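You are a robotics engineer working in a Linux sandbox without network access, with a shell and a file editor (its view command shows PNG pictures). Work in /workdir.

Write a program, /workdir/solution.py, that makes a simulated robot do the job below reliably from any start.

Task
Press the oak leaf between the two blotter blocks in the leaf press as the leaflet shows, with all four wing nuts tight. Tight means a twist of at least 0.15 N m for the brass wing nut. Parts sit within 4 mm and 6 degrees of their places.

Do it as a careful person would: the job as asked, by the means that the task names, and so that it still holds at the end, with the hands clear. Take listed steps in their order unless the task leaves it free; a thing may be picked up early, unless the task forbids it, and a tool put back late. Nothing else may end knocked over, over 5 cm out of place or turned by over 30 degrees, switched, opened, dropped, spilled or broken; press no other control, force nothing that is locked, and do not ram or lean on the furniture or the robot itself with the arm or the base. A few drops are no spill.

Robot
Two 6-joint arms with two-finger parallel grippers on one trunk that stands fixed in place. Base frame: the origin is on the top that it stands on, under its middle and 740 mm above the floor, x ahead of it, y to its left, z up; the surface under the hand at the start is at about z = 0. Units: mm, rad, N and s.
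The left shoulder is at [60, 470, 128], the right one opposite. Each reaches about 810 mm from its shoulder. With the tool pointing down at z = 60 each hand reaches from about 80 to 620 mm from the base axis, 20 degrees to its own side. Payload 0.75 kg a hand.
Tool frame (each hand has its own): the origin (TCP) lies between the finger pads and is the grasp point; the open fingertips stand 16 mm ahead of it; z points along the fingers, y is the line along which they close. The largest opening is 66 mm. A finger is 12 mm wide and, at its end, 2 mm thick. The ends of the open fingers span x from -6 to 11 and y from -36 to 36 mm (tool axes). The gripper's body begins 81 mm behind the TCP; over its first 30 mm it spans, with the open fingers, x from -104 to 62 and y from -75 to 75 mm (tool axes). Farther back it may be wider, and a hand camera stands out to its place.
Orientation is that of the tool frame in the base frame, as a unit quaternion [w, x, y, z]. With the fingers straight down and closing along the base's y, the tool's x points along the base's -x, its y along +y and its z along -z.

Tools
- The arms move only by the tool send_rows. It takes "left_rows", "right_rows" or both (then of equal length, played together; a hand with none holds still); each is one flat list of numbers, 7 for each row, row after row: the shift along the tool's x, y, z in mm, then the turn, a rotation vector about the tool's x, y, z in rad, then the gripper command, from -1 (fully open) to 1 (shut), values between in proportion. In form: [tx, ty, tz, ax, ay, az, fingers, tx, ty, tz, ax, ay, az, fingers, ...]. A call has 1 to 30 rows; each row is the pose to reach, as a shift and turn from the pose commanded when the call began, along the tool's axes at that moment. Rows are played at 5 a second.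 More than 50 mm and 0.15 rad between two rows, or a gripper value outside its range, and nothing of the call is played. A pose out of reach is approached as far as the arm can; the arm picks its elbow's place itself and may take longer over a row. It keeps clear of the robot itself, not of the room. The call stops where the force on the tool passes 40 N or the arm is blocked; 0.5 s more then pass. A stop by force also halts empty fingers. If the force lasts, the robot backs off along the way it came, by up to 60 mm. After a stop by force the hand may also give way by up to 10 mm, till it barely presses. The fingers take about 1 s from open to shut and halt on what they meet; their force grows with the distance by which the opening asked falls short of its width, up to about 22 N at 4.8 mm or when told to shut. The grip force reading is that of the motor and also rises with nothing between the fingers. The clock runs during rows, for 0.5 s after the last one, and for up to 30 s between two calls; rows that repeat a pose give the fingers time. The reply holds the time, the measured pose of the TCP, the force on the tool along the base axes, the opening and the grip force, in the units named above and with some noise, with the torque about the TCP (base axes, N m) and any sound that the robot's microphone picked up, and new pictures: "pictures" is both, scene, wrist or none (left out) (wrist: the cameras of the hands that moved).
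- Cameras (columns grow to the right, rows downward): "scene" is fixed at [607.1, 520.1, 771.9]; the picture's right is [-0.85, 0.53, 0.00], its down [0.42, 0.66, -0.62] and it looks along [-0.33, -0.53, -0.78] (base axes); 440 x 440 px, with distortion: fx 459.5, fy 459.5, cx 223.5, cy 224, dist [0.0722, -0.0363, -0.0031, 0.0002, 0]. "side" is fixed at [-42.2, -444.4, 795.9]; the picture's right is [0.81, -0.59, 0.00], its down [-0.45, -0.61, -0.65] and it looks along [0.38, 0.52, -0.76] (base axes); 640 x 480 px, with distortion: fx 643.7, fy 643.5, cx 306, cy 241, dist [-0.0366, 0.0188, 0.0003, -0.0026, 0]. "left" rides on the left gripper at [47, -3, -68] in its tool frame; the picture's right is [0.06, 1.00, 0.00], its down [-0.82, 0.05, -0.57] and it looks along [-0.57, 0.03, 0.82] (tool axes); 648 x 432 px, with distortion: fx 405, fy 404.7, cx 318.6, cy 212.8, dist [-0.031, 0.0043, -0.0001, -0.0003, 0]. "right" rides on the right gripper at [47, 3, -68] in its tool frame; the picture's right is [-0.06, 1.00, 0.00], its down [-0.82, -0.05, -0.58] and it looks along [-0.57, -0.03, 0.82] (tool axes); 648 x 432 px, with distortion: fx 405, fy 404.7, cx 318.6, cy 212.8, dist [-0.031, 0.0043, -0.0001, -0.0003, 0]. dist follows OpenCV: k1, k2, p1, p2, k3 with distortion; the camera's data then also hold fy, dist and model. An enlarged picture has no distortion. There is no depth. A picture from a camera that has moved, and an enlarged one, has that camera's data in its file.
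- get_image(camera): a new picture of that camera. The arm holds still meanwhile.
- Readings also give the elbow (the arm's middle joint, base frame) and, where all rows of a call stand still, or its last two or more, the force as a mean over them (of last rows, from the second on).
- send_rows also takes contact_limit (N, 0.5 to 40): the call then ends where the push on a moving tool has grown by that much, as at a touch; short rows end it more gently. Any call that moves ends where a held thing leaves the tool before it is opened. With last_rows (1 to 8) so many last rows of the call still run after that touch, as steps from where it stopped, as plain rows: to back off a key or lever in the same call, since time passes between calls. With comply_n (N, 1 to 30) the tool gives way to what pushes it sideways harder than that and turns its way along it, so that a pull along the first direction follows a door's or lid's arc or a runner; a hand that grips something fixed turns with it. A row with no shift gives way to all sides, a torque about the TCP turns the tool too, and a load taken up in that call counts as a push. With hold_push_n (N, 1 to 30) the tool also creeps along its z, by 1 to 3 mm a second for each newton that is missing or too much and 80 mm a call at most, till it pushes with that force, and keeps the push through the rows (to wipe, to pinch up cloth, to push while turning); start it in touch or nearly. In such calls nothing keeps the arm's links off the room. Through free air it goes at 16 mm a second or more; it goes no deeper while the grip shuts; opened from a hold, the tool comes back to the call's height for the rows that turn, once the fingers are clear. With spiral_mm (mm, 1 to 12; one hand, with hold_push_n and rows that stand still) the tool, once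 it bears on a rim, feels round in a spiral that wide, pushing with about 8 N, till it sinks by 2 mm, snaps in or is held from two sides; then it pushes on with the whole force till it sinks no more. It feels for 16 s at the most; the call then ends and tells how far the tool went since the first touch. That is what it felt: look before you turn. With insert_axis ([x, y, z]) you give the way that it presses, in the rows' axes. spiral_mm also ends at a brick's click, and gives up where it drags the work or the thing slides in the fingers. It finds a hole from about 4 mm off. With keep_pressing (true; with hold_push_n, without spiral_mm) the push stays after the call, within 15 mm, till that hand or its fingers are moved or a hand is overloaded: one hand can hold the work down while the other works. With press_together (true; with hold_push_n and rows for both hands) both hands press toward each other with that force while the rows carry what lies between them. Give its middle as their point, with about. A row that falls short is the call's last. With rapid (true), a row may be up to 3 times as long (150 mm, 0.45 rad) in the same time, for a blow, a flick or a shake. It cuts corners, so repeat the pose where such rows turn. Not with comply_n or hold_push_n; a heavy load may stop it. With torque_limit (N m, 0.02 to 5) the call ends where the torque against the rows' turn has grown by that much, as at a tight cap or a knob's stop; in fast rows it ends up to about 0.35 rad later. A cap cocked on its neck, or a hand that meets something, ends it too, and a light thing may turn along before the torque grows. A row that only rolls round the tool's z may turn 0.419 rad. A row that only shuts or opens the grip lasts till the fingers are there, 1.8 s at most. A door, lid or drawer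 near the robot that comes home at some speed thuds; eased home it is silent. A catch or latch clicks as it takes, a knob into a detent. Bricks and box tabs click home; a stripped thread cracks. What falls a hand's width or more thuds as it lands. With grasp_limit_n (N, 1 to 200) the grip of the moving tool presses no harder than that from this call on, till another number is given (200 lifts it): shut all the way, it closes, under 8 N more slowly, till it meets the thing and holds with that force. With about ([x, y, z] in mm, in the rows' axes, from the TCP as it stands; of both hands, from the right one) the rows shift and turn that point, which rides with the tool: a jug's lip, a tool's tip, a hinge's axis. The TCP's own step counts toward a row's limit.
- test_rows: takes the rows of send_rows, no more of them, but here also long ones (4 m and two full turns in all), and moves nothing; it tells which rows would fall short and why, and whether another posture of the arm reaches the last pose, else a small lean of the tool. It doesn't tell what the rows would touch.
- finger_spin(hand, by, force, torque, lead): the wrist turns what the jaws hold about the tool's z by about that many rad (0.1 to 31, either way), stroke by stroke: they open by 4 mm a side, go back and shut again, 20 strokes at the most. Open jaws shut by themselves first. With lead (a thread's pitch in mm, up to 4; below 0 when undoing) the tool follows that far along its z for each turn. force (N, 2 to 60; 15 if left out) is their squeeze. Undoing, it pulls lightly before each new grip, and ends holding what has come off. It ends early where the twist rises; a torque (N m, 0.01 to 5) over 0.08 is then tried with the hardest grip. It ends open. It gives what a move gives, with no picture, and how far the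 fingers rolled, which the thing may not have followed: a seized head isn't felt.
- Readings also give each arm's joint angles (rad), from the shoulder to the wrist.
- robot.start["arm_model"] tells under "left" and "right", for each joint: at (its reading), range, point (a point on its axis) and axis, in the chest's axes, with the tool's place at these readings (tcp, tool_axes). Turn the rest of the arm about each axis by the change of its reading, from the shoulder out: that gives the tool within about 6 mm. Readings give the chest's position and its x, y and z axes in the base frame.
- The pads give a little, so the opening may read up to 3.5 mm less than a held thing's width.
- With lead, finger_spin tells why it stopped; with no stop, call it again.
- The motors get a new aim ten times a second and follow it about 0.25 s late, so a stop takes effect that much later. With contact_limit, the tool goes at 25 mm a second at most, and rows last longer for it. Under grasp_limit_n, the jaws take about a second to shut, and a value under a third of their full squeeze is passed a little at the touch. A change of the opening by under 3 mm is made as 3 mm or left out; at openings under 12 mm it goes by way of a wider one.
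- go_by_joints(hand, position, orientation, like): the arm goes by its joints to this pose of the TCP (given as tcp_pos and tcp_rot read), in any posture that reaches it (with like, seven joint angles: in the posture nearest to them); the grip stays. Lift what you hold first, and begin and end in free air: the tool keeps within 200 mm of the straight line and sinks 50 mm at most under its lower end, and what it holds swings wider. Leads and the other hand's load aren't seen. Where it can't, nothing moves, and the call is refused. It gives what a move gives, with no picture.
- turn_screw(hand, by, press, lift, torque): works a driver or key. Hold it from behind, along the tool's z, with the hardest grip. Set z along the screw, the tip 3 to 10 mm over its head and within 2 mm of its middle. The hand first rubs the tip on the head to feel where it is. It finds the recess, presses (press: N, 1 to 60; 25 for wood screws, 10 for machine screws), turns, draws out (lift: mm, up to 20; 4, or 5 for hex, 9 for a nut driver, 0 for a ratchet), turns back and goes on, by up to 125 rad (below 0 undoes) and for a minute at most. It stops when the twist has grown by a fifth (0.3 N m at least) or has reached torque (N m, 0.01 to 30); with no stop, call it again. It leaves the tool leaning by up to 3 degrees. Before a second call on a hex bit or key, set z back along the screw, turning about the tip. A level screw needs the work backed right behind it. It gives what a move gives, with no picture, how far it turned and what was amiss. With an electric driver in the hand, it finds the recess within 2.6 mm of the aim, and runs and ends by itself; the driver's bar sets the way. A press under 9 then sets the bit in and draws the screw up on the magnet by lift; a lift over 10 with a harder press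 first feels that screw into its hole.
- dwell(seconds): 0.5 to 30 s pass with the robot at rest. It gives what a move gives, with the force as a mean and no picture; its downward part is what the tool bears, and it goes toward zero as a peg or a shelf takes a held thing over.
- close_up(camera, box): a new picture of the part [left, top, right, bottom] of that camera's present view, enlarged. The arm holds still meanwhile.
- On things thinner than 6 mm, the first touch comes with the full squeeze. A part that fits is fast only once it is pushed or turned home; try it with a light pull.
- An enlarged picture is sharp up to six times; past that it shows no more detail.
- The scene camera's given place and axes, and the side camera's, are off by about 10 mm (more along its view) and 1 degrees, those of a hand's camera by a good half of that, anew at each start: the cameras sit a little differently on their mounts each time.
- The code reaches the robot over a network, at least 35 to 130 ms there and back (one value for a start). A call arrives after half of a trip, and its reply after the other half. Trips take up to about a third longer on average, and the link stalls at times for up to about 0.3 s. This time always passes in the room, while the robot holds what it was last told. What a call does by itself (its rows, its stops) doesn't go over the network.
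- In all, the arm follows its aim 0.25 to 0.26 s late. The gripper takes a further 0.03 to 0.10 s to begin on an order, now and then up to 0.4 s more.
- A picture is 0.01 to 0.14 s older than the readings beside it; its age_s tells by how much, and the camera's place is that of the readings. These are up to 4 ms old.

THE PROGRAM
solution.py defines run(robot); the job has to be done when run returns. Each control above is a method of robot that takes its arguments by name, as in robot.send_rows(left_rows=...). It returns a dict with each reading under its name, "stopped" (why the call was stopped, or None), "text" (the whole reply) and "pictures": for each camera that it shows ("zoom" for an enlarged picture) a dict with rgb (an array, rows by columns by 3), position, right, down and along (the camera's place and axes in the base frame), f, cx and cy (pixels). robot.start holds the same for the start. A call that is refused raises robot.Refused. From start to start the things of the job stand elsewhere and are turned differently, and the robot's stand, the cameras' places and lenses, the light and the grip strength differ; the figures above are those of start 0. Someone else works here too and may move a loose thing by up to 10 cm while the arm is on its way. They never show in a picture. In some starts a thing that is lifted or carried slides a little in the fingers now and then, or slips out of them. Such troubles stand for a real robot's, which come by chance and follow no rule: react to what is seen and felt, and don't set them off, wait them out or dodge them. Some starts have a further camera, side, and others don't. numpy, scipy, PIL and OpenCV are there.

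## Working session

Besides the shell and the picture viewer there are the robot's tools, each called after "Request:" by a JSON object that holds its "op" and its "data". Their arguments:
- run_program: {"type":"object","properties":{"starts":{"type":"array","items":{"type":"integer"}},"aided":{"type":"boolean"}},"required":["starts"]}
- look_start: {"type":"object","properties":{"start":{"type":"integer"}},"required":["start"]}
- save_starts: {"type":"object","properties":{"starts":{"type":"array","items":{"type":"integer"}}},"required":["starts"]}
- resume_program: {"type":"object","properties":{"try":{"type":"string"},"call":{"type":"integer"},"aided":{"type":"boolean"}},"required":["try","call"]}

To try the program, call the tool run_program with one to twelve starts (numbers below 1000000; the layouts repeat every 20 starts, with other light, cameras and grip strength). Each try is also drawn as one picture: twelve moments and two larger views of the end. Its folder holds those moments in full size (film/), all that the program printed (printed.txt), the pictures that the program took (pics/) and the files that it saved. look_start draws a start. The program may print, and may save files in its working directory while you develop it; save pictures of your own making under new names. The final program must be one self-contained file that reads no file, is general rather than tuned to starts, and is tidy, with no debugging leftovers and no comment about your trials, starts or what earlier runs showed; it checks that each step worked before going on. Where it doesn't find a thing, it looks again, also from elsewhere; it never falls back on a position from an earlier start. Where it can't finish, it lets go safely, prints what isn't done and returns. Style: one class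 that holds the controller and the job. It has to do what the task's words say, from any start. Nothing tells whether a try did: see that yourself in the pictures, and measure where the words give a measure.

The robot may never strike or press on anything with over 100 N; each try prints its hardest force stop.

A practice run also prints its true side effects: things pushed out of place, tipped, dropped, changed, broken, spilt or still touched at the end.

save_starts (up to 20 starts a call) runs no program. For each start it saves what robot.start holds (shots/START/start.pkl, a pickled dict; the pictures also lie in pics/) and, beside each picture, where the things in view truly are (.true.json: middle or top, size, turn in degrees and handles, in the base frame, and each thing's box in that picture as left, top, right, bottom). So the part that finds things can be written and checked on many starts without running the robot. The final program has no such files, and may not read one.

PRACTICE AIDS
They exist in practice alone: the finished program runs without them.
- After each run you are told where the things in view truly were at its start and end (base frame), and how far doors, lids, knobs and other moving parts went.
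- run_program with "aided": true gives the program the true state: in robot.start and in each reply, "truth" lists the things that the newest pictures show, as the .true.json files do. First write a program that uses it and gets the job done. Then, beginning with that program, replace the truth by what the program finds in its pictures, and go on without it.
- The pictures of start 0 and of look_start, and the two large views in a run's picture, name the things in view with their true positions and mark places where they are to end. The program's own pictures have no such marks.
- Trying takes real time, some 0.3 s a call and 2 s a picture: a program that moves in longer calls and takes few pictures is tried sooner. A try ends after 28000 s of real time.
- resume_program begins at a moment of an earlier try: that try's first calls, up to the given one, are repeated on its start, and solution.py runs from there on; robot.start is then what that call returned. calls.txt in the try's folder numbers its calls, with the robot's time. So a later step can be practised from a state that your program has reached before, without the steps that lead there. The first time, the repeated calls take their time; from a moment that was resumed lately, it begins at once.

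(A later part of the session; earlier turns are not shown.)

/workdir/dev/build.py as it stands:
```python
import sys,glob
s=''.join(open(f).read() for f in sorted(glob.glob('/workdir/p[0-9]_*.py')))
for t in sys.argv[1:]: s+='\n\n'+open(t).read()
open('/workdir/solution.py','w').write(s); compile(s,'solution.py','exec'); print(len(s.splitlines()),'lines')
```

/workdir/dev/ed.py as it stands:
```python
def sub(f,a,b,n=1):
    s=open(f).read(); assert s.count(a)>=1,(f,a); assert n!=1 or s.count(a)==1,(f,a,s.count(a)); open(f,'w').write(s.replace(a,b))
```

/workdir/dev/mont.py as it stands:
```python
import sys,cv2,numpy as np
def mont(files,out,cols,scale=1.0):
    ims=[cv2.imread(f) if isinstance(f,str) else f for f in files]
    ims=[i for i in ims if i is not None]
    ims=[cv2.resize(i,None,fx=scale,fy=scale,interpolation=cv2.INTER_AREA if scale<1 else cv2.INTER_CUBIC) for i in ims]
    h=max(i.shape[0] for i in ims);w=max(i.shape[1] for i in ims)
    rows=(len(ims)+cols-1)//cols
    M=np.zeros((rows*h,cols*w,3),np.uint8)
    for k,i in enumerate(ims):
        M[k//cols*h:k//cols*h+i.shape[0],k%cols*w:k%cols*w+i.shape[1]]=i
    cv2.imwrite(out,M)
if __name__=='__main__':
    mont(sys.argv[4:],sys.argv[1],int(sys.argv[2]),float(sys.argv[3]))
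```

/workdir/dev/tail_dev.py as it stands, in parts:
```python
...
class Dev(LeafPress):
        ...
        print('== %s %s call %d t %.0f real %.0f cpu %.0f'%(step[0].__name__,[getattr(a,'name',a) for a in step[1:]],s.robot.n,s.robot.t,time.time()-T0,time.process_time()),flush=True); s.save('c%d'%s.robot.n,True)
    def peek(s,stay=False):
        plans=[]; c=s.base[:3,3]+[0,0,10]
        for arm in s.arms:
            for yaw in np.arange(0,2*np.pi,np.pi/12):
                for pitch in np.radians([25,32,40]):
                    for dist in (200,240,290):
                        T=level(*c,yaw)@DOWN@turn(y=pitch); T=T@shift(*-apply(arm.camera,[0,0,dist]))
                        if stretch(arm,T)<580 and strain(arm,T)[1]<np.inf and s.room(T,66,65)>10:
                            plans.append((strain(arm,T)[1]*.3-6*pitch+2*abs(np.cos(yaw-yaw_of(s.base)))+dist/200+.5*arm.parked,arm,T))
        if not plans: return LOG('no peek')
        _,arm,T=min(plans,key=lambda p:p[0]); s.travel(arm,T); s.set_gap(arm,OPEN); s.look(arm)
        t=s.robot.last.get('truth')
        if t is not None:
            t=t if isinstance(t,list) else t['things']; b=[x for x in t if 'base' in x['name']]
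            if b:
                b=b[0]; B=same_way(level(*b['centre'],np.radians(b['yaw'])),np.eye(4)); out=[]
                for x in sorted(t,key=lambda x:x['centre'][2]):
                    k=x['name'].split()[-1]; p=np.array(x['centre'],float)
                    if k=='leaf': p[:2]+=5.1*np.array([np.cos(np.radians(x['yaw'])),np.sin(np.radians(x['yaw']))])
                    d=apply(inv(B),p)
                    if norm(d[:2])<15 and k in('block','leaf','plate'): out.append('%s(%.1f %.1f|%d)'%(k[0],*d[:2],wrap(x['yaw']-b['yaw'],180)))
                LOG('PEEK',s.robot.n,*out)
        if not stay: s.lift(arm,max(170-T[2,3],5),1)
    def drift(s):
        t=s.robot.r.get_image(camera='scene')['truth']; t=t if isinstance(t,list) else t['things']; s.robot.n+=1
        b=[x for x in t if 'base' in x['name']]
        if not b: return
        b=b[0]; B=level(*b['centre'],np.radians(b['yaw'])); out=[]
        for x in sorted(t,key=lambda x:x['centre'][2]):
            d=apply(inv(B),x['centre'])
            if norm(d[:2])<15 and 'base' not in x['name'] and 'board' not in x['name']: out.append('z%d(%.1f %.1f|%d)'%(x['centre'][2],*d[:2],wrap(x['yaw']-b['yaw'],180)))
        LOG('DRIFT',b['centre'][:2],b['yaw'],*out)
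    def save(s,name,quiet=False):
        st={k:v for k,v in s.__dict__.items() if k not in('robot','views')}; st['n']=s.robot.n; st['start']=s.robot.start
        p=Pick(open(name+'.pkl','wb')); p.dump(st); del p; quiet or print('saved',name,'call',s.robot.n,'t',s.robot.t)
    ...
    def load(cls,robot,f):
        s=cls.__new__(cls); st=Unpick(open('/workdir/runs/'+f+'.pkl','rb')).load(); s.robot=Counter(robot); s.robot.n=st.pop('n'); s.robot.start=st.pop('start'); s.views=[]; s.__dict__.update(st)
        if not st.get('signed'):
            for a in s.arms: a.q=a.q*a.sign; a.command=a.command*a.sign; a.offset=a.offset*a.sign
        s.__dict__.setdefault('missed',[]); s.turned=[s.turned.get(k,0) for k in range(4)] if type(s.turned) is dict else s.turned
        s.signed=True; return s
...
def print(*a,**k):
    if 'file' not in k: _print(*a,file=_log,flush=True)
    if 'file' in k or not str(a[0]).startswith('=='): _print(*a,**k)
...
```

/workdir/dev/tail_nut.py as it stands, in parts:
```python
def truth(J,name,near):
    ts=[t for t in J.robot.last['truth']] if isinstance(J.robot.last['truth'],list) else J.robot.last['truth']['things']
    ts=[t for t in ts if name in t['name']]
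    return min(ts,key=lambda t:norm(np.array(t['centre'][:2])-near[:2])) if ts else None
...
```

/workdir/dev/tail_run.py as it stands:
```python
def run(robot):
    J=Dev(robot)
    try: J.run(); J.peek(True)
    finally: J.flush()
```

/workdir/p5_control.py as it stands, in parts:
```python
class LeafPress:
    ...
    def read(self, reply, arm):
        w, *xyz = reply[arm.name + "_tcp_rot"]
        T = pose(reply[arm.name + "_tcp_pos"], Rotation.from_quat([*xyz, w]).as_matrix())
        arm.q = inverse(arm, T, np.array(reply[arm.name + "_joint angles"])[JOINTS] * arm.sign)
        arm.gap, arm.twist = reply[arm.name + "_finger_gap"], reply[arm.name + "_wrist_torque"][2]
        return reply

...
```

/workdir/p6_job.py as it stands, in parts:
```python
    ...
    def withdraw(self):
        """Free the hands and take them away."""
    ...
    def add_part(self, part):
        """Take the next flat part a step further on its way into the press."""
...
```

```bash
cd /workdir; for d in runs/073_*; do echo $d; grep -E "^( (hover|in|seat|felt|plate) |PEEK)" $d/log.txt | sed -n '/PEEK/,$p'; done; python3 dev/mont.py /tmp/m.png 2 1 $(for d in runs/073_start15[45] runs/073_start157 runs/073_start140; do ls $d/v*.jpg | tail -1; done)
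```

```text
runs/073_start140
PEEK 164 b(-1.0 0.1|0) l(-1.1 -0.3|0) b(-1.0 0.1|0)
 hover [ 0.53  0.93 -7.93 -0.56 -0.36 -0.04]
 in [-1.36  0.4  12.76 -1.    0.72  0.05]
 seat [-0.02  0.43  4.32 -0.22  0.01  0.06]
 plate 0.75 [ 1.02 -0.21  1.48  1.91 -0.09 -0.01]
PEEK 213 b(-1.0 0.1|0) l(-1.1 -0.3|0) b(-1.1 -0.9|0) p(0.9 -1.1|0)
runs/073_start154
PEEK 159 b(-1.0 0.2|0) l(1.0 -0.1|-1) b(0.0 0.0|0)
 hover [-3.34 -0.17 -8.59 -0.06 -0.58 -0.02]
 in [-0.03 -0.98 13.71 -1.01  0.55  0.04]
 seat [-0.08  0.28  1.53 -0.36  0.21  0.19]
 plate 0.7 [ 1.15  0.9   2.1  -0.09  0.6   0.17]
PEEK 214 b(-1.0 0.2|0) l(1.0 -0.0|0) b(0.0 0.0|0) p(0.0 0.0|0)
runs/073_start155
PEEK 162 b(-1.2 0.8|0) l(1.0 0.1|-1) b(0.0 -0.0|0)
 hover [-1.14 -0.13 -4.03  0.09 -0.53 -0.04]
 in [ 0.48  1.66 12.13  1.04 -0.24 -0.11]
 seat [ 0.13 -0.08  3.7   0.24 -0.2   0.02]
 plate 0.72 [ 0.51 -1.41  1.18  0.14  0.15  0.44]
PEEK 206 b(-1.2 0.8|0) l(1.0 0.1|-1) b(0.0 -0.0|0) p(-0.2 1.0|0)
runs/073_start157
PEEK 169 b(-1.0 0.1|0) l(0.0 -0.4|0) b(-2.0 0.2|0)
 hover [-0.19  0.38 -8.28 -0.56 -0.45 -0.15]
 in [ 0.47  0.41 11.14 -0.86  0.55 -0.28]
 seat [-0.15 -0.54  3.04 -0.1  -0.06  0.12]
 plate 0.71 [ 0.85 -0.03  1.73 -0.07  0.07  0.4 ]
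PEEK 328 b(-1.0 0.1|0) l(0.0 -0.3|1) b(-1.9 1.2|0) p(-1.0 0.1|1)
runs/073_start174
PEEK 148 b(0.0 0.0|0) l(0.0 0.2|0) b(-1.0 0.2|0)
 hover [-1.36  0.31 -3.35 -0.26 -0.9  -0.03]
 in [ 0.09  0.41 12.78 -0.2   0.12  0.03]
 seat [-0.8  -0.23  3.61 -0.14  0.24  0.09]
 plate 0.72 [-0.71 -0.34  2.31  0.12  0.21  0.08]
PEEK 197 b(0.0 0.0|0) l(0.0 0.2|0) b(-1.0 0.2|0) p(-0.2 -1.0|0)
```

View /tmp/m.png

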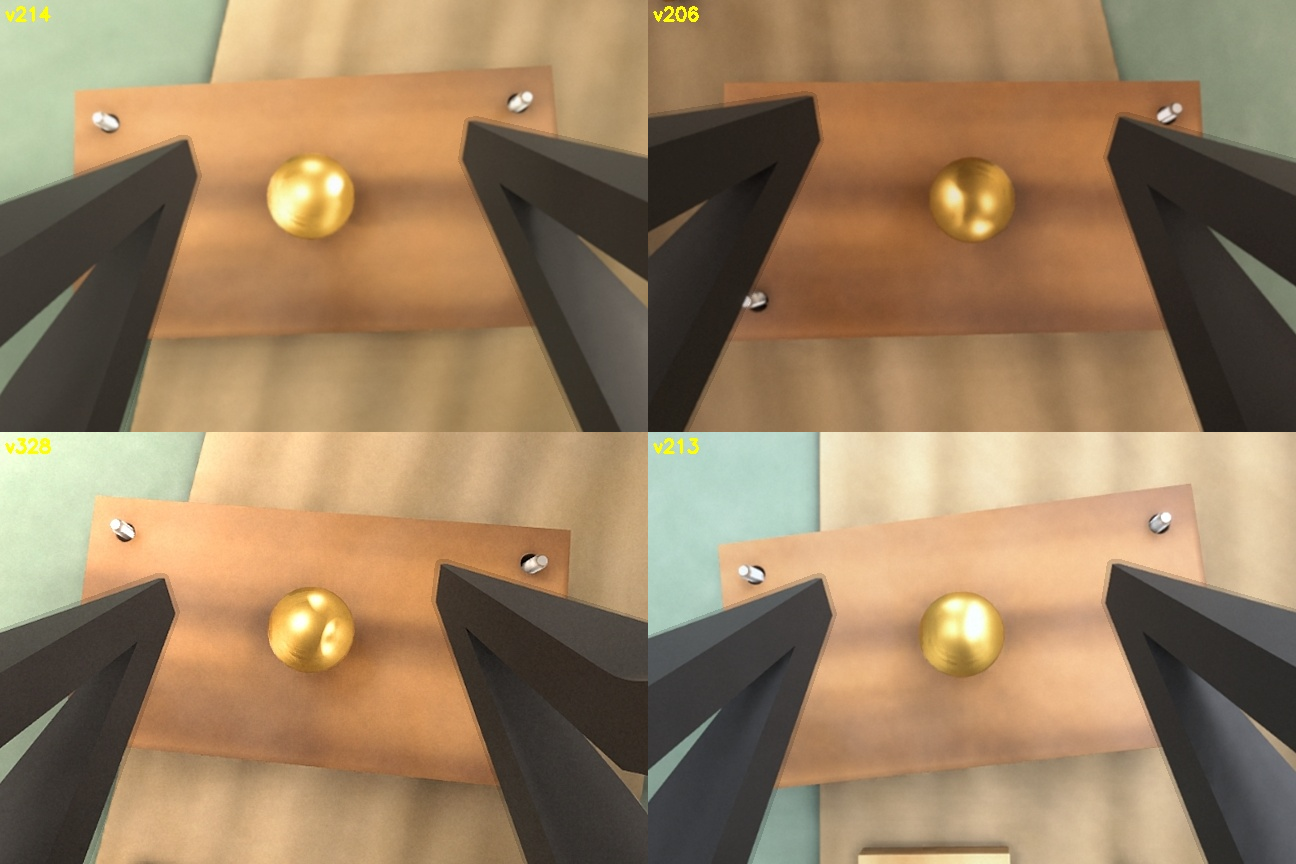

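```bash
cd /workdir && ls runs/073_start155/*.pkl && tail -3 runs/073_start155/calls.txt && cat > dev/tail_tmp.py <<'E'
def run(robot):
    J=Dev.load(robot,'073_start155/c162')
    J.next_step=lambda: None
    J.__class__=Dev
    del J.next_step
    J.add_part(J.parts[3]); J.withdraw(); J.save('closed')
E
python3 dev/build.py dev/tail_dev.py dev/tail_tmp.py
```

```text
runs/073_start155/c0.pkl
runs/073_start155/c100.pkl
runs/073_start155/c128.pkl
runs/073_start155/c163.pkl
runs/073_start155/c32.pkl
runs/073_start155/c50.pkl
runs/073_start155/c68.pkl
204 374.7 s send_rows
205 375.7 s send_rows
206 375.7 s get_image
1956 lines
```

```bash
cd /workdir && cat > dev/tail_tmp.py <<'E'
def run(robot):
    J=Dev.load(robot,'073_start155/c163')
    J.add_part(J.parts[3]); J.withdraw(); J.save('closed')
E
python3 dev/build.py dev/tail_dev.py dev/tail_tmp.py
```

```text
1953 lines
```

Request:
{"op": "resume_program", "data": {"try": "073_start155", "call": 163}}

```text
start 155: the program ran to its end; ended at 391 s after 56 calls; force stops 0; side effects: none; picture: runs/074_start155/film.png
truly, at the start (base frame, mm): leaf press base middle [347.0, 24.0, 40.0], turned -11.0 degrees; blotter block middle [261.0, 298.0, 26.0], turned -90.0 degrees; blotter block middle [441.0, 296.0, 26.0], turned -90.0 degrees; orange oak leaf middle [352.0, 302.0, 22.0], turned -90.0 degrees; press top plate middle [278.0, -177.0, 43.0], turned -90.0 degrees; brass wing nut middle [366.0, -133.0, 16.0], turned -11.0 degrees; brass wing nut middle [454.0, -139.0, 20.0], turned -90.0 degrees; brass wing nut middle [383.0, -218.0, 20.0], turned -90.0 degrees; brass wing nut middle [453.0, -219.0, 20.0], turned -90.0 degrees; press parts board middle [355.0, 62.0, 11.0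], turned -90.0 degrees; leaf press leaflet middle [620.0, 100.0, 133.0], turned -89.0 degrees
truly, at the end (base frame, mm): leaf press base middle [320.0, 23.0, 40.0], turned -11.0 degrees; blotter block middle [319.0, 24.0, 33.0], turned -11.0 degrees; blotter block middle [320.0, 24.0, 44.0], turned -11.0 degrees; orange oak leaf middle [316.0, 24.0, 39.0], turned -12.0 degrees; press top plate middle [320.0, 24.0, 72.0], turned -11.0 degrees; brass wing nut middle [366.0, -133.0, 16.0], turned -11.0 degrees; brass wing nut middle [454.0, -139.0, 20.0], turned -90.0 degrees; brass wing nut middle [383.0, -218.0, 20.0], turned -90.0 degrees; brass wing nut middle [453.0, -219.0, 20.0], turned -90.0 degrees; striped runner middle [391.0, 529.0, 15.0], its own corners [[391.0, 505.0, 1.0], [244.0, 578.0, 25.0], [261.0, 447.0, 1.0], [548.0, 497.0, 1.0]], 25% lying open; press parts board middle [355.0, 62.0, 11.0], turned -90.0 degrees; leaf press leaflet middle [620.0, 100.0, 133.0], turned -89.0 degrees
saved closed call 219 t 390.9
```

```bash
cd /workdir && ls runs/072_start155/film runs/074_start155/film; tail -2 runs/072_start155/truth.txt; tail -1 runs/073_start155/truth.txt; python3 - <<'E'
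import json
L=[json.loads(l) for l in open('/workdir/runs/072_start155/truth.txt')]
prev=None
for n,t,k,th in L:
    s=''.join(x[0][:2]+str(int(x[3]))+' ' for x in th)
    if s!=prev and n>150: print(n,k,s)
    prev=s
E
```

```text
runs/072_start155/film:
00_0s.png
01_100s.png
02_257s.png
03_506s.png
04_950s.png
05_1357s.png
06_1743s.png
07_2210s.png
08_2333s.png
09_2476s.png
10_2659s.png
11_2764s.png

runs/074_start155/film:
00_0s.png
01_24s.png
02_55s.png
03_83s.png
04_112s.png
05_140s.png
06_164s.png
07_196s.png
08_233s.png
09_293s.png
10_343s.png
11_391s.png
[1822, 2759.9, "send_rows", [["base", 321.0, 26.0, 40.0, -11.0, 0], ["plate", 321.0, 27.0, 72.0, -11.0, 0]]]
[1823, 2763.8, "send_rows", [["base", 321.0, 26.0, 40.0, -11.0, 0], ["plate", 321.0, 27.0, 72.0, -11.0, 0]]]
[206, 375.7, "get_image", [["base", 320.0, 23.0, 40.0, -11.0, 0], ["block", 319.0, 24.0, 33.0, -11.0, 0], ["block", 320.0, 23.0, 44.0, -11.0, 0], ["leaf", 316.0, 24.0, 39.0, -12.0, 0], ["plate", 320.0, 24.0, 72.0, -11.0, 0]]]
207 send_rows ba40 bl34 bl44 le39 pl64 
208 send_rows ba40 bl34 bl44 le39 pl94 
209 send_rows ba40 bl34 bl44 le39 pl75 
211 send_rows ba40 bl34 bl44 le39 pl62 
212 send_rows ba40 bl34 bl44 le39 pl47 
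215 send_rows ba40 bl34 bl44 le39 pl43 
284 send_rows ba40 bl34 bl44 le39 pl65 
285 send_rows ba40 bl34 bl44 le39 pl95 
286 send_rows ba40 bl34 bl44 le39 pl74 
288 send_rows ba40 bl34 bl44 le39 pl61 
289 send_rows ba40 bl34 bl44 le39 pl47 
292 send_rows ba40 bl34 bl44 le39 pl43 
361 send_rows ba40 bl34 bl44 le39 pl64 
362 send_rows ba40 bl34 bl44 le39 pl95 
363 send_rows ba40 bl34 bl44 le39 pl75 
365 send_rows ba40 bl34 bl44 le39 pl61 
366 send_rows ba40 bl34 bl44 le39 pl46 
368 send_rows ba40 bl34 bl44 le39 pl47 
369 send_rows ba40 bl34 bl44 le39 pl43 
438 send_rows ba40 bl34 bl44 le39 pl64 
439 send_rows ba40 bl34 bl44 le39 pl93 
440 send_rows ba40 bl34 bl44 le39 pl72 
442 send_rows ba40 bl34 bl44 le39 pl61 
443 send_rows ba40 bl34 bl44 le39 pl47 
446 send_rows ba40 bl34 bl44 le39 pl43 
515 send_rows ba40 bl34 bl44 le39 pl65 
516 send_rows ba40 bl34 bl44 le39 pl95 
517 send_rows ba40 bl34 bl44 le39 pl74 
519 send_rows ba40 bl34 bl44 le39 pl61 
520 send_rows ba40 bl34 bl44 le39 pl48 
523 send_rows ba40 bl34 bl44 le39 pl43 
576 send_rows ba40 bl34 bl44 le39 pl63 
577 send_rows ba40 bl34 bl44 le39 pl108 
579 send_rows ba40 bl34 bl44 le39 pl100 
580 send_rows ba40 bl34 bl44 le39 pl99 
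584 send_rows ba40 bl34 bl44 le39 pl100 
589 send_rows ba40 bl34 bl44 le39 pl101 
590 send_rows ba40 bl34 bl44 le39 pl93 
592 send_rows ba40 bl33 bl44 le39 pl72 
602 get_image ba40 bl33 bl44 pl72 
642 get_image ba40 pl72 
```

```bash
cd /workdir && python3 - <<'E'
import sys,re; sys.path.insert(0,'dev')
from ed import sub
s=open('dev/tail_dev.py').read()
s=re.sub(r"        key=\(len\(s.stack\).*\n.*s.peek\(\)\n","",s)
s=s[:s.index('    def peek(')]+s[s.index('    def drift('):]
open('dev/tail_dev.py','w').write(s)
sub('dev/tail_run.py','J.run(); J.peek(True)','J.run()')
E
python3 dev/build.py dev/tail_dev.py dev/tail_run.py
```

```text
1929 lines
```

Request:
{"op": "run_program", "data": {"starts": [200,201,202,203,205,206,207,209,210,213,216,217], "aided": true}}

```text
start 200: the program ran to its end; ended at 1667 s after 1304 calls; force stops 0; side effects: none; picture: runs/075_start200/film.png
truly, at the start (base frame, mm): leaf press base middle [333.0, 8.0, 40.0], turned 13.0 degrees; blotter block middle [268.0, 281.0, 26.0], turned -91.0 degrees; blotter block middle [448.0, 279.0, 26.0], turned -91.0 degrees; orange oak leaf middle [358.0, 285.0, 22.0], turned -91.0 degrees; press top plate middle [283.0, -194.0, 43.0], turned -91.0 degrees; brass wing nut middle [388.0, -155.0, 20.0], turned -91.0 degrees; brass wing nut middle [458.0, -156.0, 20.0], turned -91.0 degrees; brass wing nut middle [387.0, -235.0, 20.0], turned -91.0 degrees; brass wing nut middle [457.0, -236.0, 20.0], turned -91.0 degrees; press parts board middle [360.0, 45.0, 11.0], turned -91.0 degrees; leaf press leaflet middle [618.0, 46.0, 133.0], turned -90.0 degrees
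truly, at the end (base frame, mm): leaf press base middle [303.0, -17.0, 40.0], turned 5.0 degrees; blotter block middle [303.0, -17.0, 33.0], turned 5.0 degrees; blotter block middle [301.0, -18.0, 44.0], turned 5.0 degrees; orange oak leaf middle [307.0, -17.0, 39.0], turned -175.0 degrees; press top plate middle [302.0, -18.0, 72.0], turned -175.0 degrees; brass wing nut middle [217.0, -64.0, 73.0], turned 69.0 degrees; brass wing nut middle [388.0, 29.0, 73.0], turned 160.0 degrees; brass wing nut middle [395.0, -48.0, 73.0], turned 58.0 degrees; brass wing nut middle [211.0, 14.0, 73.0], turned 107.0 degrees; striped runner middle [391.0, 530.0, 15.0], its own corners [[391.0, 505.0, 1.0], [244.0, 578.0, 25.0], [261.0, 447.0, 1.0], [548.0, 498.0, 1.0]], 25% lying open; press parts board middle [360.0, 45.0, 11.0], turned -91.0 degrees
The leaf is pressed.

start 201: the program ran to its end; ended at 2263 s after 1725 calls; force stops 0; side effects: none; picture: runs/075_start201/film.png
truly, at the start (base frame, mm): leaf press base middle [247.0, 94.0, 40.0], turned -55.0 degrees; blotter block middle [217.0, 313.0, 26.0], turned -91.0 degrees; blotter block middle [397.0, 310.0, 26.0], turned -91.0 degrees; orange oak leaf middle [307.0, 317.0, 22.0], turned -91.0 degrees; press top plate middle [230.0, -162.0, 43.0], turned -91.0 degrees; brass wing nut middle [335.0, -124.0, 20.0], turned -91.0 degrees; brass wing nut middle [405.0, -125.0, 20.0], turned -91.0 degrees; brass wing nut middle [334.0, -204.0, 20.0], turned -91.0 degrees; brass wing nut middle [404.0, -205.0, 20.0], turned -91.0 degrees; press parts board middle [309.0, 77.0, 11.0], turned -91.0 degrees; leaf press leaflet middle [575.0, 35.0, 133.0], turned -90.0 degrees; striped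 runner middle [341.0, 529.0, 15.0], its own corners [[341.0, 505.0, 1.0], [194.0, 578.0, 25.0], [211.0, 447.0, 1.0], [498.0, 497.0, 1.0]], 25% lying open
truly, at the end (base frame, mm): leaf press base middle [249.0, 96.0, 40.0], turned -59.0 degrees; blotter block middle [249.0, 98.0, 44.0], turned -60.0 degrees; blotter block middle [249.0, 97.0, 33.0], turned -59.0 degrees; orange oak leaf middle [246.0, 98.0, 39.0], turned -59.0 degrees; press top plate middle [250.0, 97.0, 72.0], turned -59.0 degrees; brass wing nut middle [328.0, 39.0, 73.0], turned 100.0 degrees; brass wing nut middle [237.0, 192.0, 73.0], turned -75.0 degrees; brass wing nut middle [170.0, 152.0, 73.0], turned 97.0 degrees; brass wing nut middle [261.0, -1.0, 73.0], turned 71.0 degrees; striped runner middle [341.0, 529.0, 15.0], its own corners [[341.0, 505.0, 1.0], [194.0, 578.0, 25.0], [211.0, 447.0, 1.0], [498.0, 497.0, 1.0]], 25% lying open; press parts board middle [309.0, 77.0, 11.0], turned -91.0 degrees; leaf press leaflet middle [575.0, 35.0, 133.0], turned -90.0 degrees
Trying again: the left arm was stopped: stopped in row 5 (left hand): the held thing left the tool; the commanded pose is now the measured one
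Trying again: the right arm was stopped: stopped in row 5 (right hand): the held thing left the tool; the commanded pose is now the measured one
The leaf is pressed.

start 202: the program ran to its end; ended at 1755 s after 1287 calls; force stops 0; side effects: none; picture: runs/075_start202/film.png
truly, at the start (base frame, mm): leaf press base middle [250.0, 85.0, 40.0], turned -7.0 degrees; blotter block middle [215.0, 255.0, 26.0], turned -90.0 degrees; blotter block middle [395.0, 256.0, 26.0], turned -90.0 degrees; orange oak leaf middle [305.0, 260.0, 22.0], turned -90.0 degrees; press top plate middle [238.0, -220.0, 43.0], turned -90.0 degrees; brass wing nut middle [342.0, -180.0, 20.0], turned -90.0 degrees; brass wing nut middle [390.0, -185.0, 16.0], turned 26.0 degrees; brass wing nut middle [354.0, -243.0, 16.0], turned 94.0 degrees; brass wing nut middle [413.0, -259.0, 20.0], turned -90.0 degrees; press parts board middle [311.0, 20.0, 11.0], turned -90.0 degrees; leaf press leaflet middle [569.0, -44.0, 133.0], turned -89.0 degrees
truly, at the end (base frame, mm): leaf press base middle [251.0, 86.0, 40.0], turned -7.0 degrees; blotter block middle [250.0, 87.0, 33.0], turned -8.0 degrees; blotter block middle [250.0, 87.0, 44.0], turned -7.0 degrees; orange oak leaf middle [246.0, 88.0, 39.0], turned -7.0 degrees; press top plate middle [252.0, 87.0, 72.0], turned -7.0 degrees; brass wing nut middle [158.0, 59.0, 73.0], turned 101.0 degrees; brass wing nut middle [334.0, 36.0, 73.0], turned -28.0 degrees; brass wing nut middle [344.0, 113.0, 73.0], turned -26.0 degrees; brass wing nut middle [168.0, 136.0, 73.0], turned -41.0 degrees; striped runner middle [341.0, 480.0, 15.0], its own corners [[341.0, 455.0, 1.0], [194.0, 528.0, 25.0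], [211.0, 397.0, 1.0], [498.0, 448.0, 1.0]], 25% lying open; press parts board middle [311.0, 20.0, 11.0], turned -90.0 degrees; leaf press leaflet middle [569.0, -44.0, 133.0], turned -89.0 degrees
Trying again: the fingers slipped off a wing nut
The leaf is pressed.

start 203: the program ran to its end; ended at 1906 s after 1376 calls; force stops 0; side effects: none; picture: runs/075_start203/film.png
truly, at the start (base frame, mm): leaf press base middle [298.0, 115.0, 40.0], turned -29.0 degrees; blotter block middle [260.0, 320.0, 26.0], turned -90.0 degrees; blotter block middle [440.0, 320.0, 26.0], turned -90.0 degrees; orange oak leaf middle [350.0, 325.0, 22.0], turned -90.0 degrees; press top plate middle [280.0, -155.0, 43.0], turned -90.0 degrees; brass wing nut middle [385.0, -115.0, 20.0], turned -90.0 degrees; brass wing nut middle [455.0, -115.0, 20.0], turned -90.0 degrees; brass wing nut middle [395.0, -192.0, 16.0], turned -108.0 degrees; brass wing nut middle [455.0, -195.0, 20.0], turned -90.0 degrees; press parts board middle [355.0, 85.0, 11.0], turned -90.0 degrees; leaf press leaflet middle [619.0, 58.0, 133.0], turned -91.0 degrees
truly, at the end (base frame, mm): leaf press base middle [303.0, 120.0, 40.0], turned -29.0 degrees; blotter block middle [303.0, 120.0, 33.0], turned -29.0 degrees; blotter block middle [305.0, 121.0, 44.0], turned -29.0 degrees; orange oak leaf middle [299.0, 122.0, 39.0], turned -28.0 degrees; press top plate middle [303.0, 121.0, 72.0], turned -29.0 degrees; brass wing nut middle [243.0, 196.0, 73.0], turned -14.0 degrees; brass wing nut middle [399.0, 111.0, 73.0], turned -15.0 degrees; brass wing nut middle [362.0, 43.0, 73.0], turned -32.0 degrees; brass wing nut middle [206.0, 128.0, 73.0], turned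 131.0 degrees; striped runner middle [391.0, 579.0, 15.0], its own corners [[391.0, 555.0, 1.0], [244.0, 628.0, 25.0], [261.0, 497.0, 1.0], [548.0, 547.0, 1.0]], 25% lying open; press parts board middle [355.0, 85.0, 11.0], turned -90.0 degrees
Trying again: the top plate does not lie flat on the blotter
Trying again: the left arm was stopped: stopped in row 6 (left hand): the held thing left the tool; the commanded pose is now the measured one
The leaf is pressed.

start 205: the program ran to its end; ended at 1709 s after 1222 calls; force stops 0; side effects: none; picture: runs/075_start205/film.png
truly, at the start (base frame, mm): leaf press base middle [312.0, 57.0, 40.0], turned -72.0 degrees; blotter block middle [255.0, 273.0, 26.0], turned -89.0 degrees; blotter block middle [435.0, 276.0, 26.0], turned -89.0 degrees; orange oak leaf middle [345.0, 280.0, 22.0], turned -89.0 degrees; press top plate middle [283.0, -202.0, 43.0], turned -89.0 degrees; brass wing nut middle [387.0, -160.0, 20.0], turned -89.0 degrees; brass wing nut middle [457.0, -159.0, 20.0], turned -89.0 degrees; brass wing nut middle [389.0, -240.0, 20.0], turned -89.0 degrees; brass wing nut middle [448.0, -250.0, 16.0], turned -34.0 degrees; press parts board middle [354.0, 40.0, 11.0], turned -89.0 degrees; leaf press leaflet middle [620.0, 27.0, 133.0], turned -89.0 degrees
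truly, at the end (base frame, mm): leaf press base middle [311.0, 58.0, 40.0], turned -74.0 degrees; blotter block middle [311.0, 58.0, 33.0], turned -74.0 degrees; blotter block middle [312.0, 58.0, 44.0], turned -74.0 degrees; orange oak leaf middle [309.0, 62.0, 39.0], turned -74.0 degrees; press top plate middle [312.0, 58.0, 72.0], turned -74.0 degrees; brass wing nut middle [372.0, -18.0, 73.0], turned 86.0 degrees; brass wing nut middle [249.0, 133.0, 73.0], turned 143.0 degrees; brass wing nut middle [297.0, -39.0, 73.0], turned 82.0 degrees; brass wing nut middle [324.0, 154.0, 73.0], turned -9.0 degrees; striped runner middle [391.0, 530.0, 15.0], its own corners [[391.0, 505.0, 1.0], [244.0, 578.0, 25.0], [261.0, 447.0, 1.0], [548.0, 498.0, 1.0]], 25% lying open; press parts board middle [354.0, 40.0, 11.0], turned -89.0 degrees
Trying again: a wing nut is not where it was
The leaf is pressed.

start 206: the program ran to its end; ended at 1778 s after 1268 calls; force stops 0; side effects: none; picture: runs/075_start206/film.png
truly, at the start (base frame, mm): leaf press base middle [245.0, -1.0, 40.0], turned 31.0 degrees; blotter block middle [210.0, 220.0, 26.0], turned -90.0 degrees; blotter block middle [390.0, 220.0, 26.0], turned -90.0 degrees; orange oak leaf middle [300.0, 225.0, 22.0], turned -90.0 degrees; press top plate middle [230.0, -255.0, 43.0], turned -90.0 degrees; brass wing nut middle [345.0, -225.0, 15.0], turned 96.0 degrees; brass wing nut middle [416.0, -207.0, 16.0], turned -70.0 degrees; brass wing nut middle [335.0, -295.0, 20.0], turned -90.0 degrees; brass wing nut middle [414.0, -280.0, 16.0], turned -104.0 degrees; press parts board middle [305.0, -15.0, 11.0], turned -90.0 degrees; leaf press leaflet middle [564.0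, -4.0, 133.0], turned -91.0 degrees
truly, at the end (base frame, mm): leaf press base middle [246.0, -1.0, 40.0], turned 30.0 degrees; blotter block middle [245.0, -3.0, 44.0], turned -150.0 degrees; blotter block middle [247.0, -2.0, 33.0], turned -151.0 degrees; orange oak leaf middle [251.0, -1.0, 39.0], turned -150.0 degrees; press top plate middle [246.0, -2.0, 72.0], turned -150.0 degrees; brass wing nut middle [342.0, 9.0, 73.0], turned -35.0 degrees; brass wing nut middle [149.0, -11.0, 73.0], turned -68.0 degrees; brass wing nut middle [188.0, -79.0, 73.0], turned 69.0 degrees; brass wing nut middle [304.0, 77.0, 73.0], turned -20.0 degrees; striped runner middle [341.0, 480.0, 15.0], its own corners [[341.0, 455.0, 1.0], [194.0, 528.0, 25.0], [211.0, 397.0, 1.0], [498.0, 448.0, 1.0]], 25% lying open; press parts board middle [305.0, -15.0, 11.0], turned -90.0 degrees
The leaf is pressed.

start 207: the program ran to its end; ended at 1574 s after 1154 calls; force stops 0; side effects: none; picture: runs/075_start207/film.png
truly, at the start (base frame, mm): leaf press base middle [262.0, -49.0, 40.0], turned 174.0 degrees; blotter block middle [216.0, 228.0, 26.0], turned -92.0 degrees; blotter block middle [396.0, 223.0, 26.0], turned -92.0 degrees; orange oak leaf middle [306.0, 231.0, 22.0], turned -92.0 degrees; press top plate middle [222.0, -247.0, 43.0], turned -92.0 degrees; brass wing nut middle [313.0, -204.0, 16.0], turned -17.0 degrees; brass wing nut middle [398.0, -212.0, 20.0], turned -92.0 degrees; brass wing nut middle [325.0, -290.0, 20.0], turned -92.0 degrees; brass wing nut middle [392.0, -304.0, 16.0], turned 84.0 degrees; press parts board middle [304.0, -9.0, 11.0], turned -92.0 degrees; leaf press leaflet middle [571.0, -54.0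, 133.0], turned -90.0 degrees
truly, at the end (base frame, mm): leaf press base middle [260.0, -52.0, 40.0], turned 173.0 degrees; blotter block middle [258.0, -52.0, 44.0], turned -7.0 degrees; blotter block middle [258.0, -52.0, 33.0], turned -7.0 degrees; orange oak leaf middle [265.0, -54.0, 39.0], turned 173.0 degrees; press top plate middle [259.0, -53.0, 72.0], turned 173.0 degrees; brass wing nut middle [353.0, -24.0, 73.0], turned -90.0 degrees; brass wing nut middle [167.0, -80.0, 73.0], turned 104.0 degrees; brass wing nut middle [343.0, -101.0, 73.0], turned 79.0 degrees; brass wing nut middle [176.0, -2.0, 73.0], turned -74.0 degrees; striped runner middle [341.0, 480.0, 15.0], its own corners [[341.0, 455.0, 1.0], [194.0, 528.0, 25.0], [211.0, 397.0, 1.0], [498.0, 448.0, 1.0]], 25% lying open; press parts board middle [304.0, -9.0, 11.0], turned -92.0 degrees; leaf press leaflet middle [571.0, -54.0, 133.0], turned -90.0 degrees
The leaf is pressed.

start 209: the program ran to its end; ended at 1875 s after 1379 calls; force stops 0; side effects: none; picture: runs/075_start209/film.png
truly, at the start (base frame, mm): leaf press base middle [255.0, 85.0, 40.0], turned -90.0 degrees; blotter block middle [210.0, 320.0, 26.0], turned -90.0 degrees; blotter block middle [390.0, 320.0, 26.0], turned -90.0 degrees; orange oak leaf middle [300.0, 325.0, 22.0], turned -90.0 degrees; press top plate middle [230.0, -155.0, 43.0], turned -90.0 degrees; brass wing nut middle [335.0, -115.0, 20.0], turned -90.0 degrees; brass wing nut middle [405.0, -115.0, 20.0], turned -90.0 degrees; brass wing nut middle [335.0, -195.0, 20.0], turned -90.0 degrees; brass wing nut middle [423.0, -216.0, 16.0], turned -118.0 degrees; press parts board middle [305.0, 85.0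, 11.0], turned -90.0 degrees; leaf press leaflet middle [566.0, 109.0, 133.0], turned -91.0 degrees
truly, at the end (base frame, mm): leaf press base middle [255.0, 85.0, 40.0], turned -91.0 degrees; blotter block middle [255.0, 86.0, 33.0], turned -91.0 degrees; blotter block middle [256.0, 86.0, 44.0], turned -91.0 degrees; orange oak leaf middle [255.0, 89.0, 39.0], turned -91.0 degrees; press top plate middle [256.0, 84.0, 72.0], turned -91.0 degrees; brass wing nut middle [291.0, -5.0, 73.0], turned 101.0 degrees; brass wing nut middle [218.0, 175.0, 73.0], turned 138.0 degrees; brass wing nut middle [213.0, -3.0, 73.0], turned 96.0 degrees; brass wing nut middle [296.0, 173.0, 73.0], turned -18.0 degrees; striped runner middle [341.0, 580.0, 15.0], its own corners [[341.0, 555.0, 1.0], [194.0, 628.0, 25.0], [211.0, 497.0, 1.0], [498.0, 548.0, 1.0]], 25% lying open; press parts board middle [305.0, 85.0, 11.0], turned -90.0 degrees; leaf press leaflet middle [566.0, 109.0, 133.0], turned -91.0 degrees
Trying again: the right arm was stopped: stopped in row 12 (right hand): the held thing left the tool; the commanded pose is now the measured one
Trying again: the right arm was stopped: stopped in row 6 (right hand): the held thing left the tool; the commanded pose is now the measured one
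Trying again: the right arm was stopped: stopped in row 1 (right hand): the held thing left the tool; the commanded pose is now the measured one
The leaf is pressed.

start 210: the program ran to its end; ended at 1743 s after 1358 calls; force stops 0; side effects: none; picture: runs/075_start210/film.png
truly, at the start (base frame, mm): leaf press base middle [295.0, 22.0, 40.0], turned -62.0 degrees; blotter block middle [218.0, 250.0, 26.0], turned -92.0 degrees; blotter block middle [398.0, 243.0, 26.0], turned -92.0 degrees; orange oak leaf middle [309.0, 252.0, 22.0], turned -92.0 degrees; press top plate middle [219.0, -225.0, 43.0], turned -92.0 degrees; brass wing nut middle [325.0, -190.0, 20.0], turned -92.0 degrees; brass wing nut middle [395.0, -192.0, 20.0], turned -92.0 degrees; brass wing nut middle [322.0, -269.0, 20.0], turned -92.0 degrees; brass wing nut middle [392.0, -272.0, 20.0], turned -92.0 degrees; press parts board middle [304.0, 12.0, 11.0], turned -92.0 degrees; leaf press leaflet middle [575.0, -15.0, 133.0], turned -90.0 degrees
truly, at the end (base frame, mm): leaf press base middle [297.0, 23.0, 40.0], turned -64.0 degrees; blotter block middle [297.0, 23.0, 33.0], turned -64.0 degrees; blotter block middle [297.0, 24.0, 44.0], turned -64.0 degrees; orange oak leaf middle [295.0, 27.0, 39.0], turned -64.0 degrees; press top plate middle [298.0, 23.0, 72.0], turned -64.0 degrees; brass wing nut middle [372.0, -39.0, 73.0], turned 78.0 degrees; brass wing nut middle [223.0, 86.0, 73.0], turned 142.0 degrees; brass wing nut middle [302.0, -74.0, 73.0], turned 64.0 degrees; brass wing nut middle [293.0, 121.0, 73.0], turned 57.0 degrees; striped runner middle [341.0, 480.0, 15.0], its own corners [[341.0, 455.0, 1.0], [194.0, 528.0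, 25.0], [211.0, 397.0, 1.0], [498.0, 448.0, 1.0]], 25% lying open; press parts board middle [304.0, 12.0, 11.0], turned -92.0 degrees
The leaf is pressed.

start 213: the program ran to its end; ended at 1854 s after 1347 calls; force stops 0; side effects: none; picture: runs/075_start213/film.png
truly, at the start (base frame, mm): leaf press base middle [327.0, 60.0, 40.0], turned 93.0 degrees; blotter block middle [267.0, 263.0, 26.0], turned -91.0 degrees; blotter block middle [447.0, 261.0, 26.0], turned -91.0 degrees; orange oak leaf middle [357.0, 267.0, 22.0], turned -91.0 degrees; press top plate middle [281.0, -212.0, 43.0], turned -91.0 degrees; brass wing nut middle [387.0, -173.0, 20.0], turned -91.0 degrees; brass wing nut middle [457.0, -174.0, 20.0], turned -91.0 degrees; brass wing nut middle [393.0, -263.0, 16.0], turned 106.0 degrees; brass wing nut middle [456.0, -254.0, 20.0], turned -91.0 degrees; press parts board middle [359.0, 27.0, 11.0], turned -91.0 degrees; leaf press leaflet middle [619.0, -64.0, 133.0], turned -90.0 degrees
truly, at the end (base frame, mm): leaf press base middle [327.0, 61.0, 40.0], turned 91.0 degrees; blotter block middle [328.0, 61.0, 33.0], turned -89.0 degrees; blotter block middle [328.0, 61.0, 44.0], turned -89.0 degrees; orange oak leaf middle [328.0, 64.0, 39.0], turned -90.0 degrees; press top plate middle [329.0, 60.0, 72.0], turned -89.0 degrees; brass wing nut middle [287.0, 149.0, 73.0], turned 163.0 degrees; brass wing nut middle [367.0, -28.0, 73.0], turned 61.0 degrees; brass wing nut middle [365.0, 150.0, 73.0], turned 135.0 degrees; brass wing nut middle [289.0, -29.0, 73.0], turned 99.0 degrees; striped runner middle [391.0, 530.0, 15.0], its own corners [[391.0, 505.0, 1.0], [244.0, 578.0, 25.0],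 [261.0, 447.0, 1.0], [548.0, 498.0, 1.0]], 25% lying open; press parts board middle [359.0, 27.0, 11.0], turned -91.0 degrees
Trying again: the right arm was stopped: stopped in row 14 (right hand): the held thing left the tool; the commanded pose is now the measured one
The leaf is pressed.

start 216: the program ran to its end; ended at 1927 s after 1325 calls; force stops 0; side effects: none; picture: runs/075_start216/film.png
truly, at the start (base frame, mm): leaf press base middle [335.0, 10.0, 40.0], turned -9.0 degrees; blotter block middle [257.0, 277.0, 26.0], turned -89.0 degrees; blotter block middle [437.0, 280.0, 26.0], turned -89.0 degrees; orange oak leaf middle [347.0, 284.0, 22.0], turned -89.0 degrees; press top plate middle [284.0, -197.0, 43.0], turned -89.0 degrees; brass wing nut middle [388.0, -156.0, 20.0], turned -89.0 degrees; brass wing nut middle [458.0, -155.0, 20.0], turned -89.0 degrees; brass wing nut middle [367.0, -221.0, 16.0], turned 36.0 degrees; brass wing nut middle [459.0, -235.0, 20.0], turned -89.0 degrees; press parts board middle [356.0, 44.0, 11.0], turned -89.0 degrees; leaf press leaflet middle [625.0, 35.0, 133.0], turned -90.0 degrees
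truly, at the end (base frame, mm): leaf press base middle [326.0, 22.0, 40.0], turned -11.0 degrees; blotter block middle [325.0, 22.0, 44.0], turned -10.0 degrees; blotter block middle [325.0, 21.0, 33.0], turned -11.0 degrees; orange oak leaf middle [321.0, 22.0, 39.0], turned -10.0 degrees; press top plate middle [327.0, 23.0, 72.0], turned -11.0 degrees; brass wing nut middle [246.0, 76.0, 73.0], turned -35.0 degrees; brass wing nut middle [406.0, -33.0, 73.0], turned -104.0 degrees; brass wing nut middle [421.0, 43.0, 73.0], turned 170.0 degrees; brass wing nut middle [231.0, 0.0, 73.0], turned -100.0 degrees; striped runner middle [391.0, 529.0, 15.0], its own corners [[391.0, 505.0, 1.0], [244.0, 578.0, 25.0], [261.0, 447.0, 1.0], [548.0, 497.0, 1.0]], 25% lying open; press parts board middle [356.0, 44.0, 11.0], turned -89.0 degrees
Trying again: the left camera does not see its fingers
Trying again: the fingers slipped off a wing nut
Trying again: the fingers slipped off a wing nut
The leaf is pressed.

start 217: the program ran to its end; ended at 1745 s after 1342 calls; force stops 0; side effects: none; picture: runs/075_start217/film.png
truly, at the start (base frame, mm): leaf press base middle [320.0, 14.0, 40.0], turned -176.0 degrees; blotter block middle [257.0, 270.0, 26.0], turned -90.0 degrees; blotter block middle [437.0, 270.0, 26.0], turned -90.0 degrees; orange oak leaf middle [347.0, 275.0, 22.0], turned -90.0 degrees; press top plate middle [279.0, -205.0, 43.0], turned -90.0 degrees; brass wing nut middle [384.0, -165.0, 20.0], turned -90.0 degrees; brass wing nut middle [454.0, -165.0, 20.0], turned -90.0 degrees; brass wing nut middle [385.0, -245.0, 20.0], turned -90.0 degrees; brass wing nut middle [455.0, -245.0, 20.0], turned -90.0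 degrees; press parts board middle [353.0, 35.0, 11.0], turned -90.0 degrees; leaf press leaflet middle [612.0, 10.0, 133.0], turned -89.0 degrees
truly, at the end (base frame, mm): leaf press base middle [308.0, 2.0, 40.0], turned -177.0 degrees; blotter block middle [307.0, 1.0, 33.0], turned 4.0 degrees; blotter block middle [307.0, 3.0, 44.0], turned 3.0 degrees; orange oak leaf middle [303.0, 2.0, 39.0], turned 4.0 degrees; press top plate middle [307.0, 3.0, 72.0], turned -177.0 degrees; brass wing nut middle [221.0, -43.0, 73.0], turned 116.0 degrees; brass wing nut middle [399.0, -32.0, 73.0], turned 100.0 degrees; brass wing nut middle [394.0, 46.0, 73.0], turned -50.0 degrees; brass wing nut middle [217.0, 35.0, 73.0], turned 74.0 degrees; striped runner middle [391.0, 529.0, 15.0], its own corners [[391.0, 505.0, 1.0], [244.0, 578.0, 25.0], [261.0, 447.0, 1.0], [548.0, 497.0, 1.0]], 25% lying open; press parts board middle [353.0, 35.0, 11.0], turned -90.0 degrees
Trying again: the left arm was stopped: stopped in row 13 (left hand): the held thing left the tool; the commanded pose is now the measured one
Trying again: the right arm was stopped: stopped in row 4 (right hand): the held thing left the tool; the commanded pose is now the measured one
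The leaf is pressed.
```

```bash
cd /workdir; grep -B7 -A8 "does not lie flat" runs/075_start203/log.txt; echo; grep -B5 -A6 "not where it was" runs/075_start205/log.txt; echo; head -8 runs/075_start216/log.txt; for d in runs/075_*; do echo ${d: -3} $(grep -E "^ (in|seat|felt|plate) " $d/log.txt | tr -s ' ' | tr '\n' ' '); done; ls runs/075_start216/pics | head -5
```

```text
 held top plate 0.6 [-0.13 -0.62 -0.22 -3.33 -1.51  1.57] 31.2
 hover [-2.65 -0.4  -4.64  0.51 -0.69 -0.06]
 sunk [-0.13 -1.37 -1.85  0.67 -0.29  0.12]
 in [-1.68  0.09 23.26 -0.45  0.43 -0.4 ]
 seat [-1.68  0.09 23.26 -0.45  0.43 -0.4 ]
 felt [-2.75 -0.95  2.53 -1.39  0.57 -0.15]
 plate 0.6 [-0.93  1.74  0.31 -6.39 -0.06  1.08]
Trying again: the top plate does not lie flat on the blotter
 find press 0.38 80 [315.19 101.24  28.07 151.71   0.  ]
 find press 0.26 29 [304.24  89.41  26.08 153.02   0.  ]
 find press 0.39 72 [294.79 117.27  27.33 151.55   0.  ]
 find press 0.35 54 [279.69   1.77  25.47  89.68   0.  ]
 find press 0.35 49 [327.39 114.12  30.33 151.78   0.  ]
 find press 0.37 18 [316.37  98.    26.64 151.71   0.  ]
== add_part ['top plate'] call 216 t 366 real 522 cpu 67
  slanted ['0.73 363']

  nut? 0.96 1.0 [ 456.53 -160.43   19.56   90.73    0.56]
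  nut? 0.93 0.93 [ 387.45 -242.2    19.22   91.3     1.21]
  nut? 0.94 0.95 [ 386.16 -161.52   19.25   91.13    1.4 ]
== add_nut [] call 170 t 332 real 467 cpu 71
nut [ 446.77 -252.05   16.79  -32.79   93.98]
Trying again: a wing nut is not where it was
 find press 0.81 145 [309.75  54.62  30.   108.02   0.  ]
== find_nuts [] call 183 t 363 real 498 cpu 73
  nut? 0.91 0.94 [ 401.22 -196.89   12.6   -83.55   90.15]
  nut? 0.96 0.97 [ 384.78 -161.83   17.35   90.62    1.25]
  nut? 0.95 0.91 [ 386.29 -242.79   18.02   89.85    2.79]
  nut? 0.93 0.98 [ 455.59 -161.16   19.25   90.69    1.38]

== survey [] call 0 t 0 real 0 cpu 1
Trying again: the left camera does not see its fingers
== survey [] call 17 t 24 real 23 cpu 2
misfit 0.7335006998525796 11 [329.32  10.04  30.66 171.76   0.  ]
== take_stock [] call 48 t 104 real 130 cpu 22
  slanted ['1.00 224']
  slanted ['0.76 206']
lower blotter [247.82 276.5   28.2   91.49  12.07]
200 in [-0.81 1.01 13.72 -0.35 0.67 0.27] seat [ 0.41 0.05 4.06 -0.26 0.21 -0.07] plate 0.74 [ 1.52 0.4 1.7 -0.51 0.01 -0.17]
201 in [-0.86 -0.21 10.55 1.68 0.17 -0.18] seat [-0.75 0.11 2.22 0.8 0.58 0.03] plate 0.8 [ 0.03 -0.76 1.45 -0.27 0.19 0.16]
202 in [ 0.59 1.72 10.63 1.56 -0.53 -0.12] seat [-0.59 0.68 1.46 0.45 -0.05 -0.03] plate 0.73 [-0.8 -0.34 1.56 0.21 -0.69 0.23]
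203 in [ 0.31 0.33 18.03 0.38 0.48 0.28] in [-1.51 -1.99 24.75 -1.17 3.87 0.68] in [-1.68 0.09 23.26 -0.45 0.43 -0.4 ] seat [-1.68 0.09 23.26 -0.45 0.43 -0.4 ] felt [-2.75 -0.95 2.53 -1.39 0.57 -0.15] plate 0.6 [-0.93 1.74 0.31 -6.39 -0.06 1.08]
205 in [-1.16 0.23 11.99 0.47 0.76 0.02] seat [-0.27 0.32 2.24 0.27 0.38 0.21] plate 0.73 [ 0.88 -0.37 2.05 -0.26 -0.2 0.34]
206 in [-0.05 -0.12 13.35 -0.5 0.45 -0.02] seat [ 0.4 0.88 4.9 -0.04 -0.03 0.08] plate 0.81 [ 1.76 1.1 1.65 -0.82 -0.15 -0.14]
207 in [-1. -0.28 14.98 -0.61 0.35 0.03] seat [-1.05 -0.72 2.8 -0.16 0.11 -0.07] plate 0.74 [-0.05 -1.27 1.13 0.07 -0.11 -0.05]
209 in [ 0.56 -0.31 12.52 0.61 0.13 0.03] seat [-0.5 -0.14 4.68 0.13 0.19 -0.08] plate 0.7 [-0.09 -0.49 1.08 0.26 -0.29 -0.12]
210 in [-0.15 0.73 10.55 0.85 1.04 -0.09] seat [-1.52 -0.27 2.88 0.45 0.34 0.01] plate 0.75 [-0.81 -1.14 1.09 0.83 -0.32 0.04]
213 in [-0.27 0.24 11.09 0.38 0.93 0.19] seat [-0.44 0.98 1.85 0.44 0.64 0.07] plate 0.77 [ 0. 0.08 1.91 0.16 0.02 -0.09]
216 in [ 1.58 0.1 12.35 0.91 -0.55 0.18] seat [-0.48 0.58 2.63 0.51 -0.01 0.05] plate 0.71 [-1.51 -1.28 0.71 0.1 -0.98 0.27]
217 in [ 0.67 1.67 22. 0.21 -0.3 0.1 ] in [-0.59 -1.51 11.17 -1.31 0.65 0.04] seat [-0.2 0.02 3.36 -0.32 0.13 0.18] plate 0.79 [ 0.83 0.56 2.34 -0.82 0.12 0.14]
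000_left.json
000_left.png
000_right.json
000_right.png
000_scene.json
```

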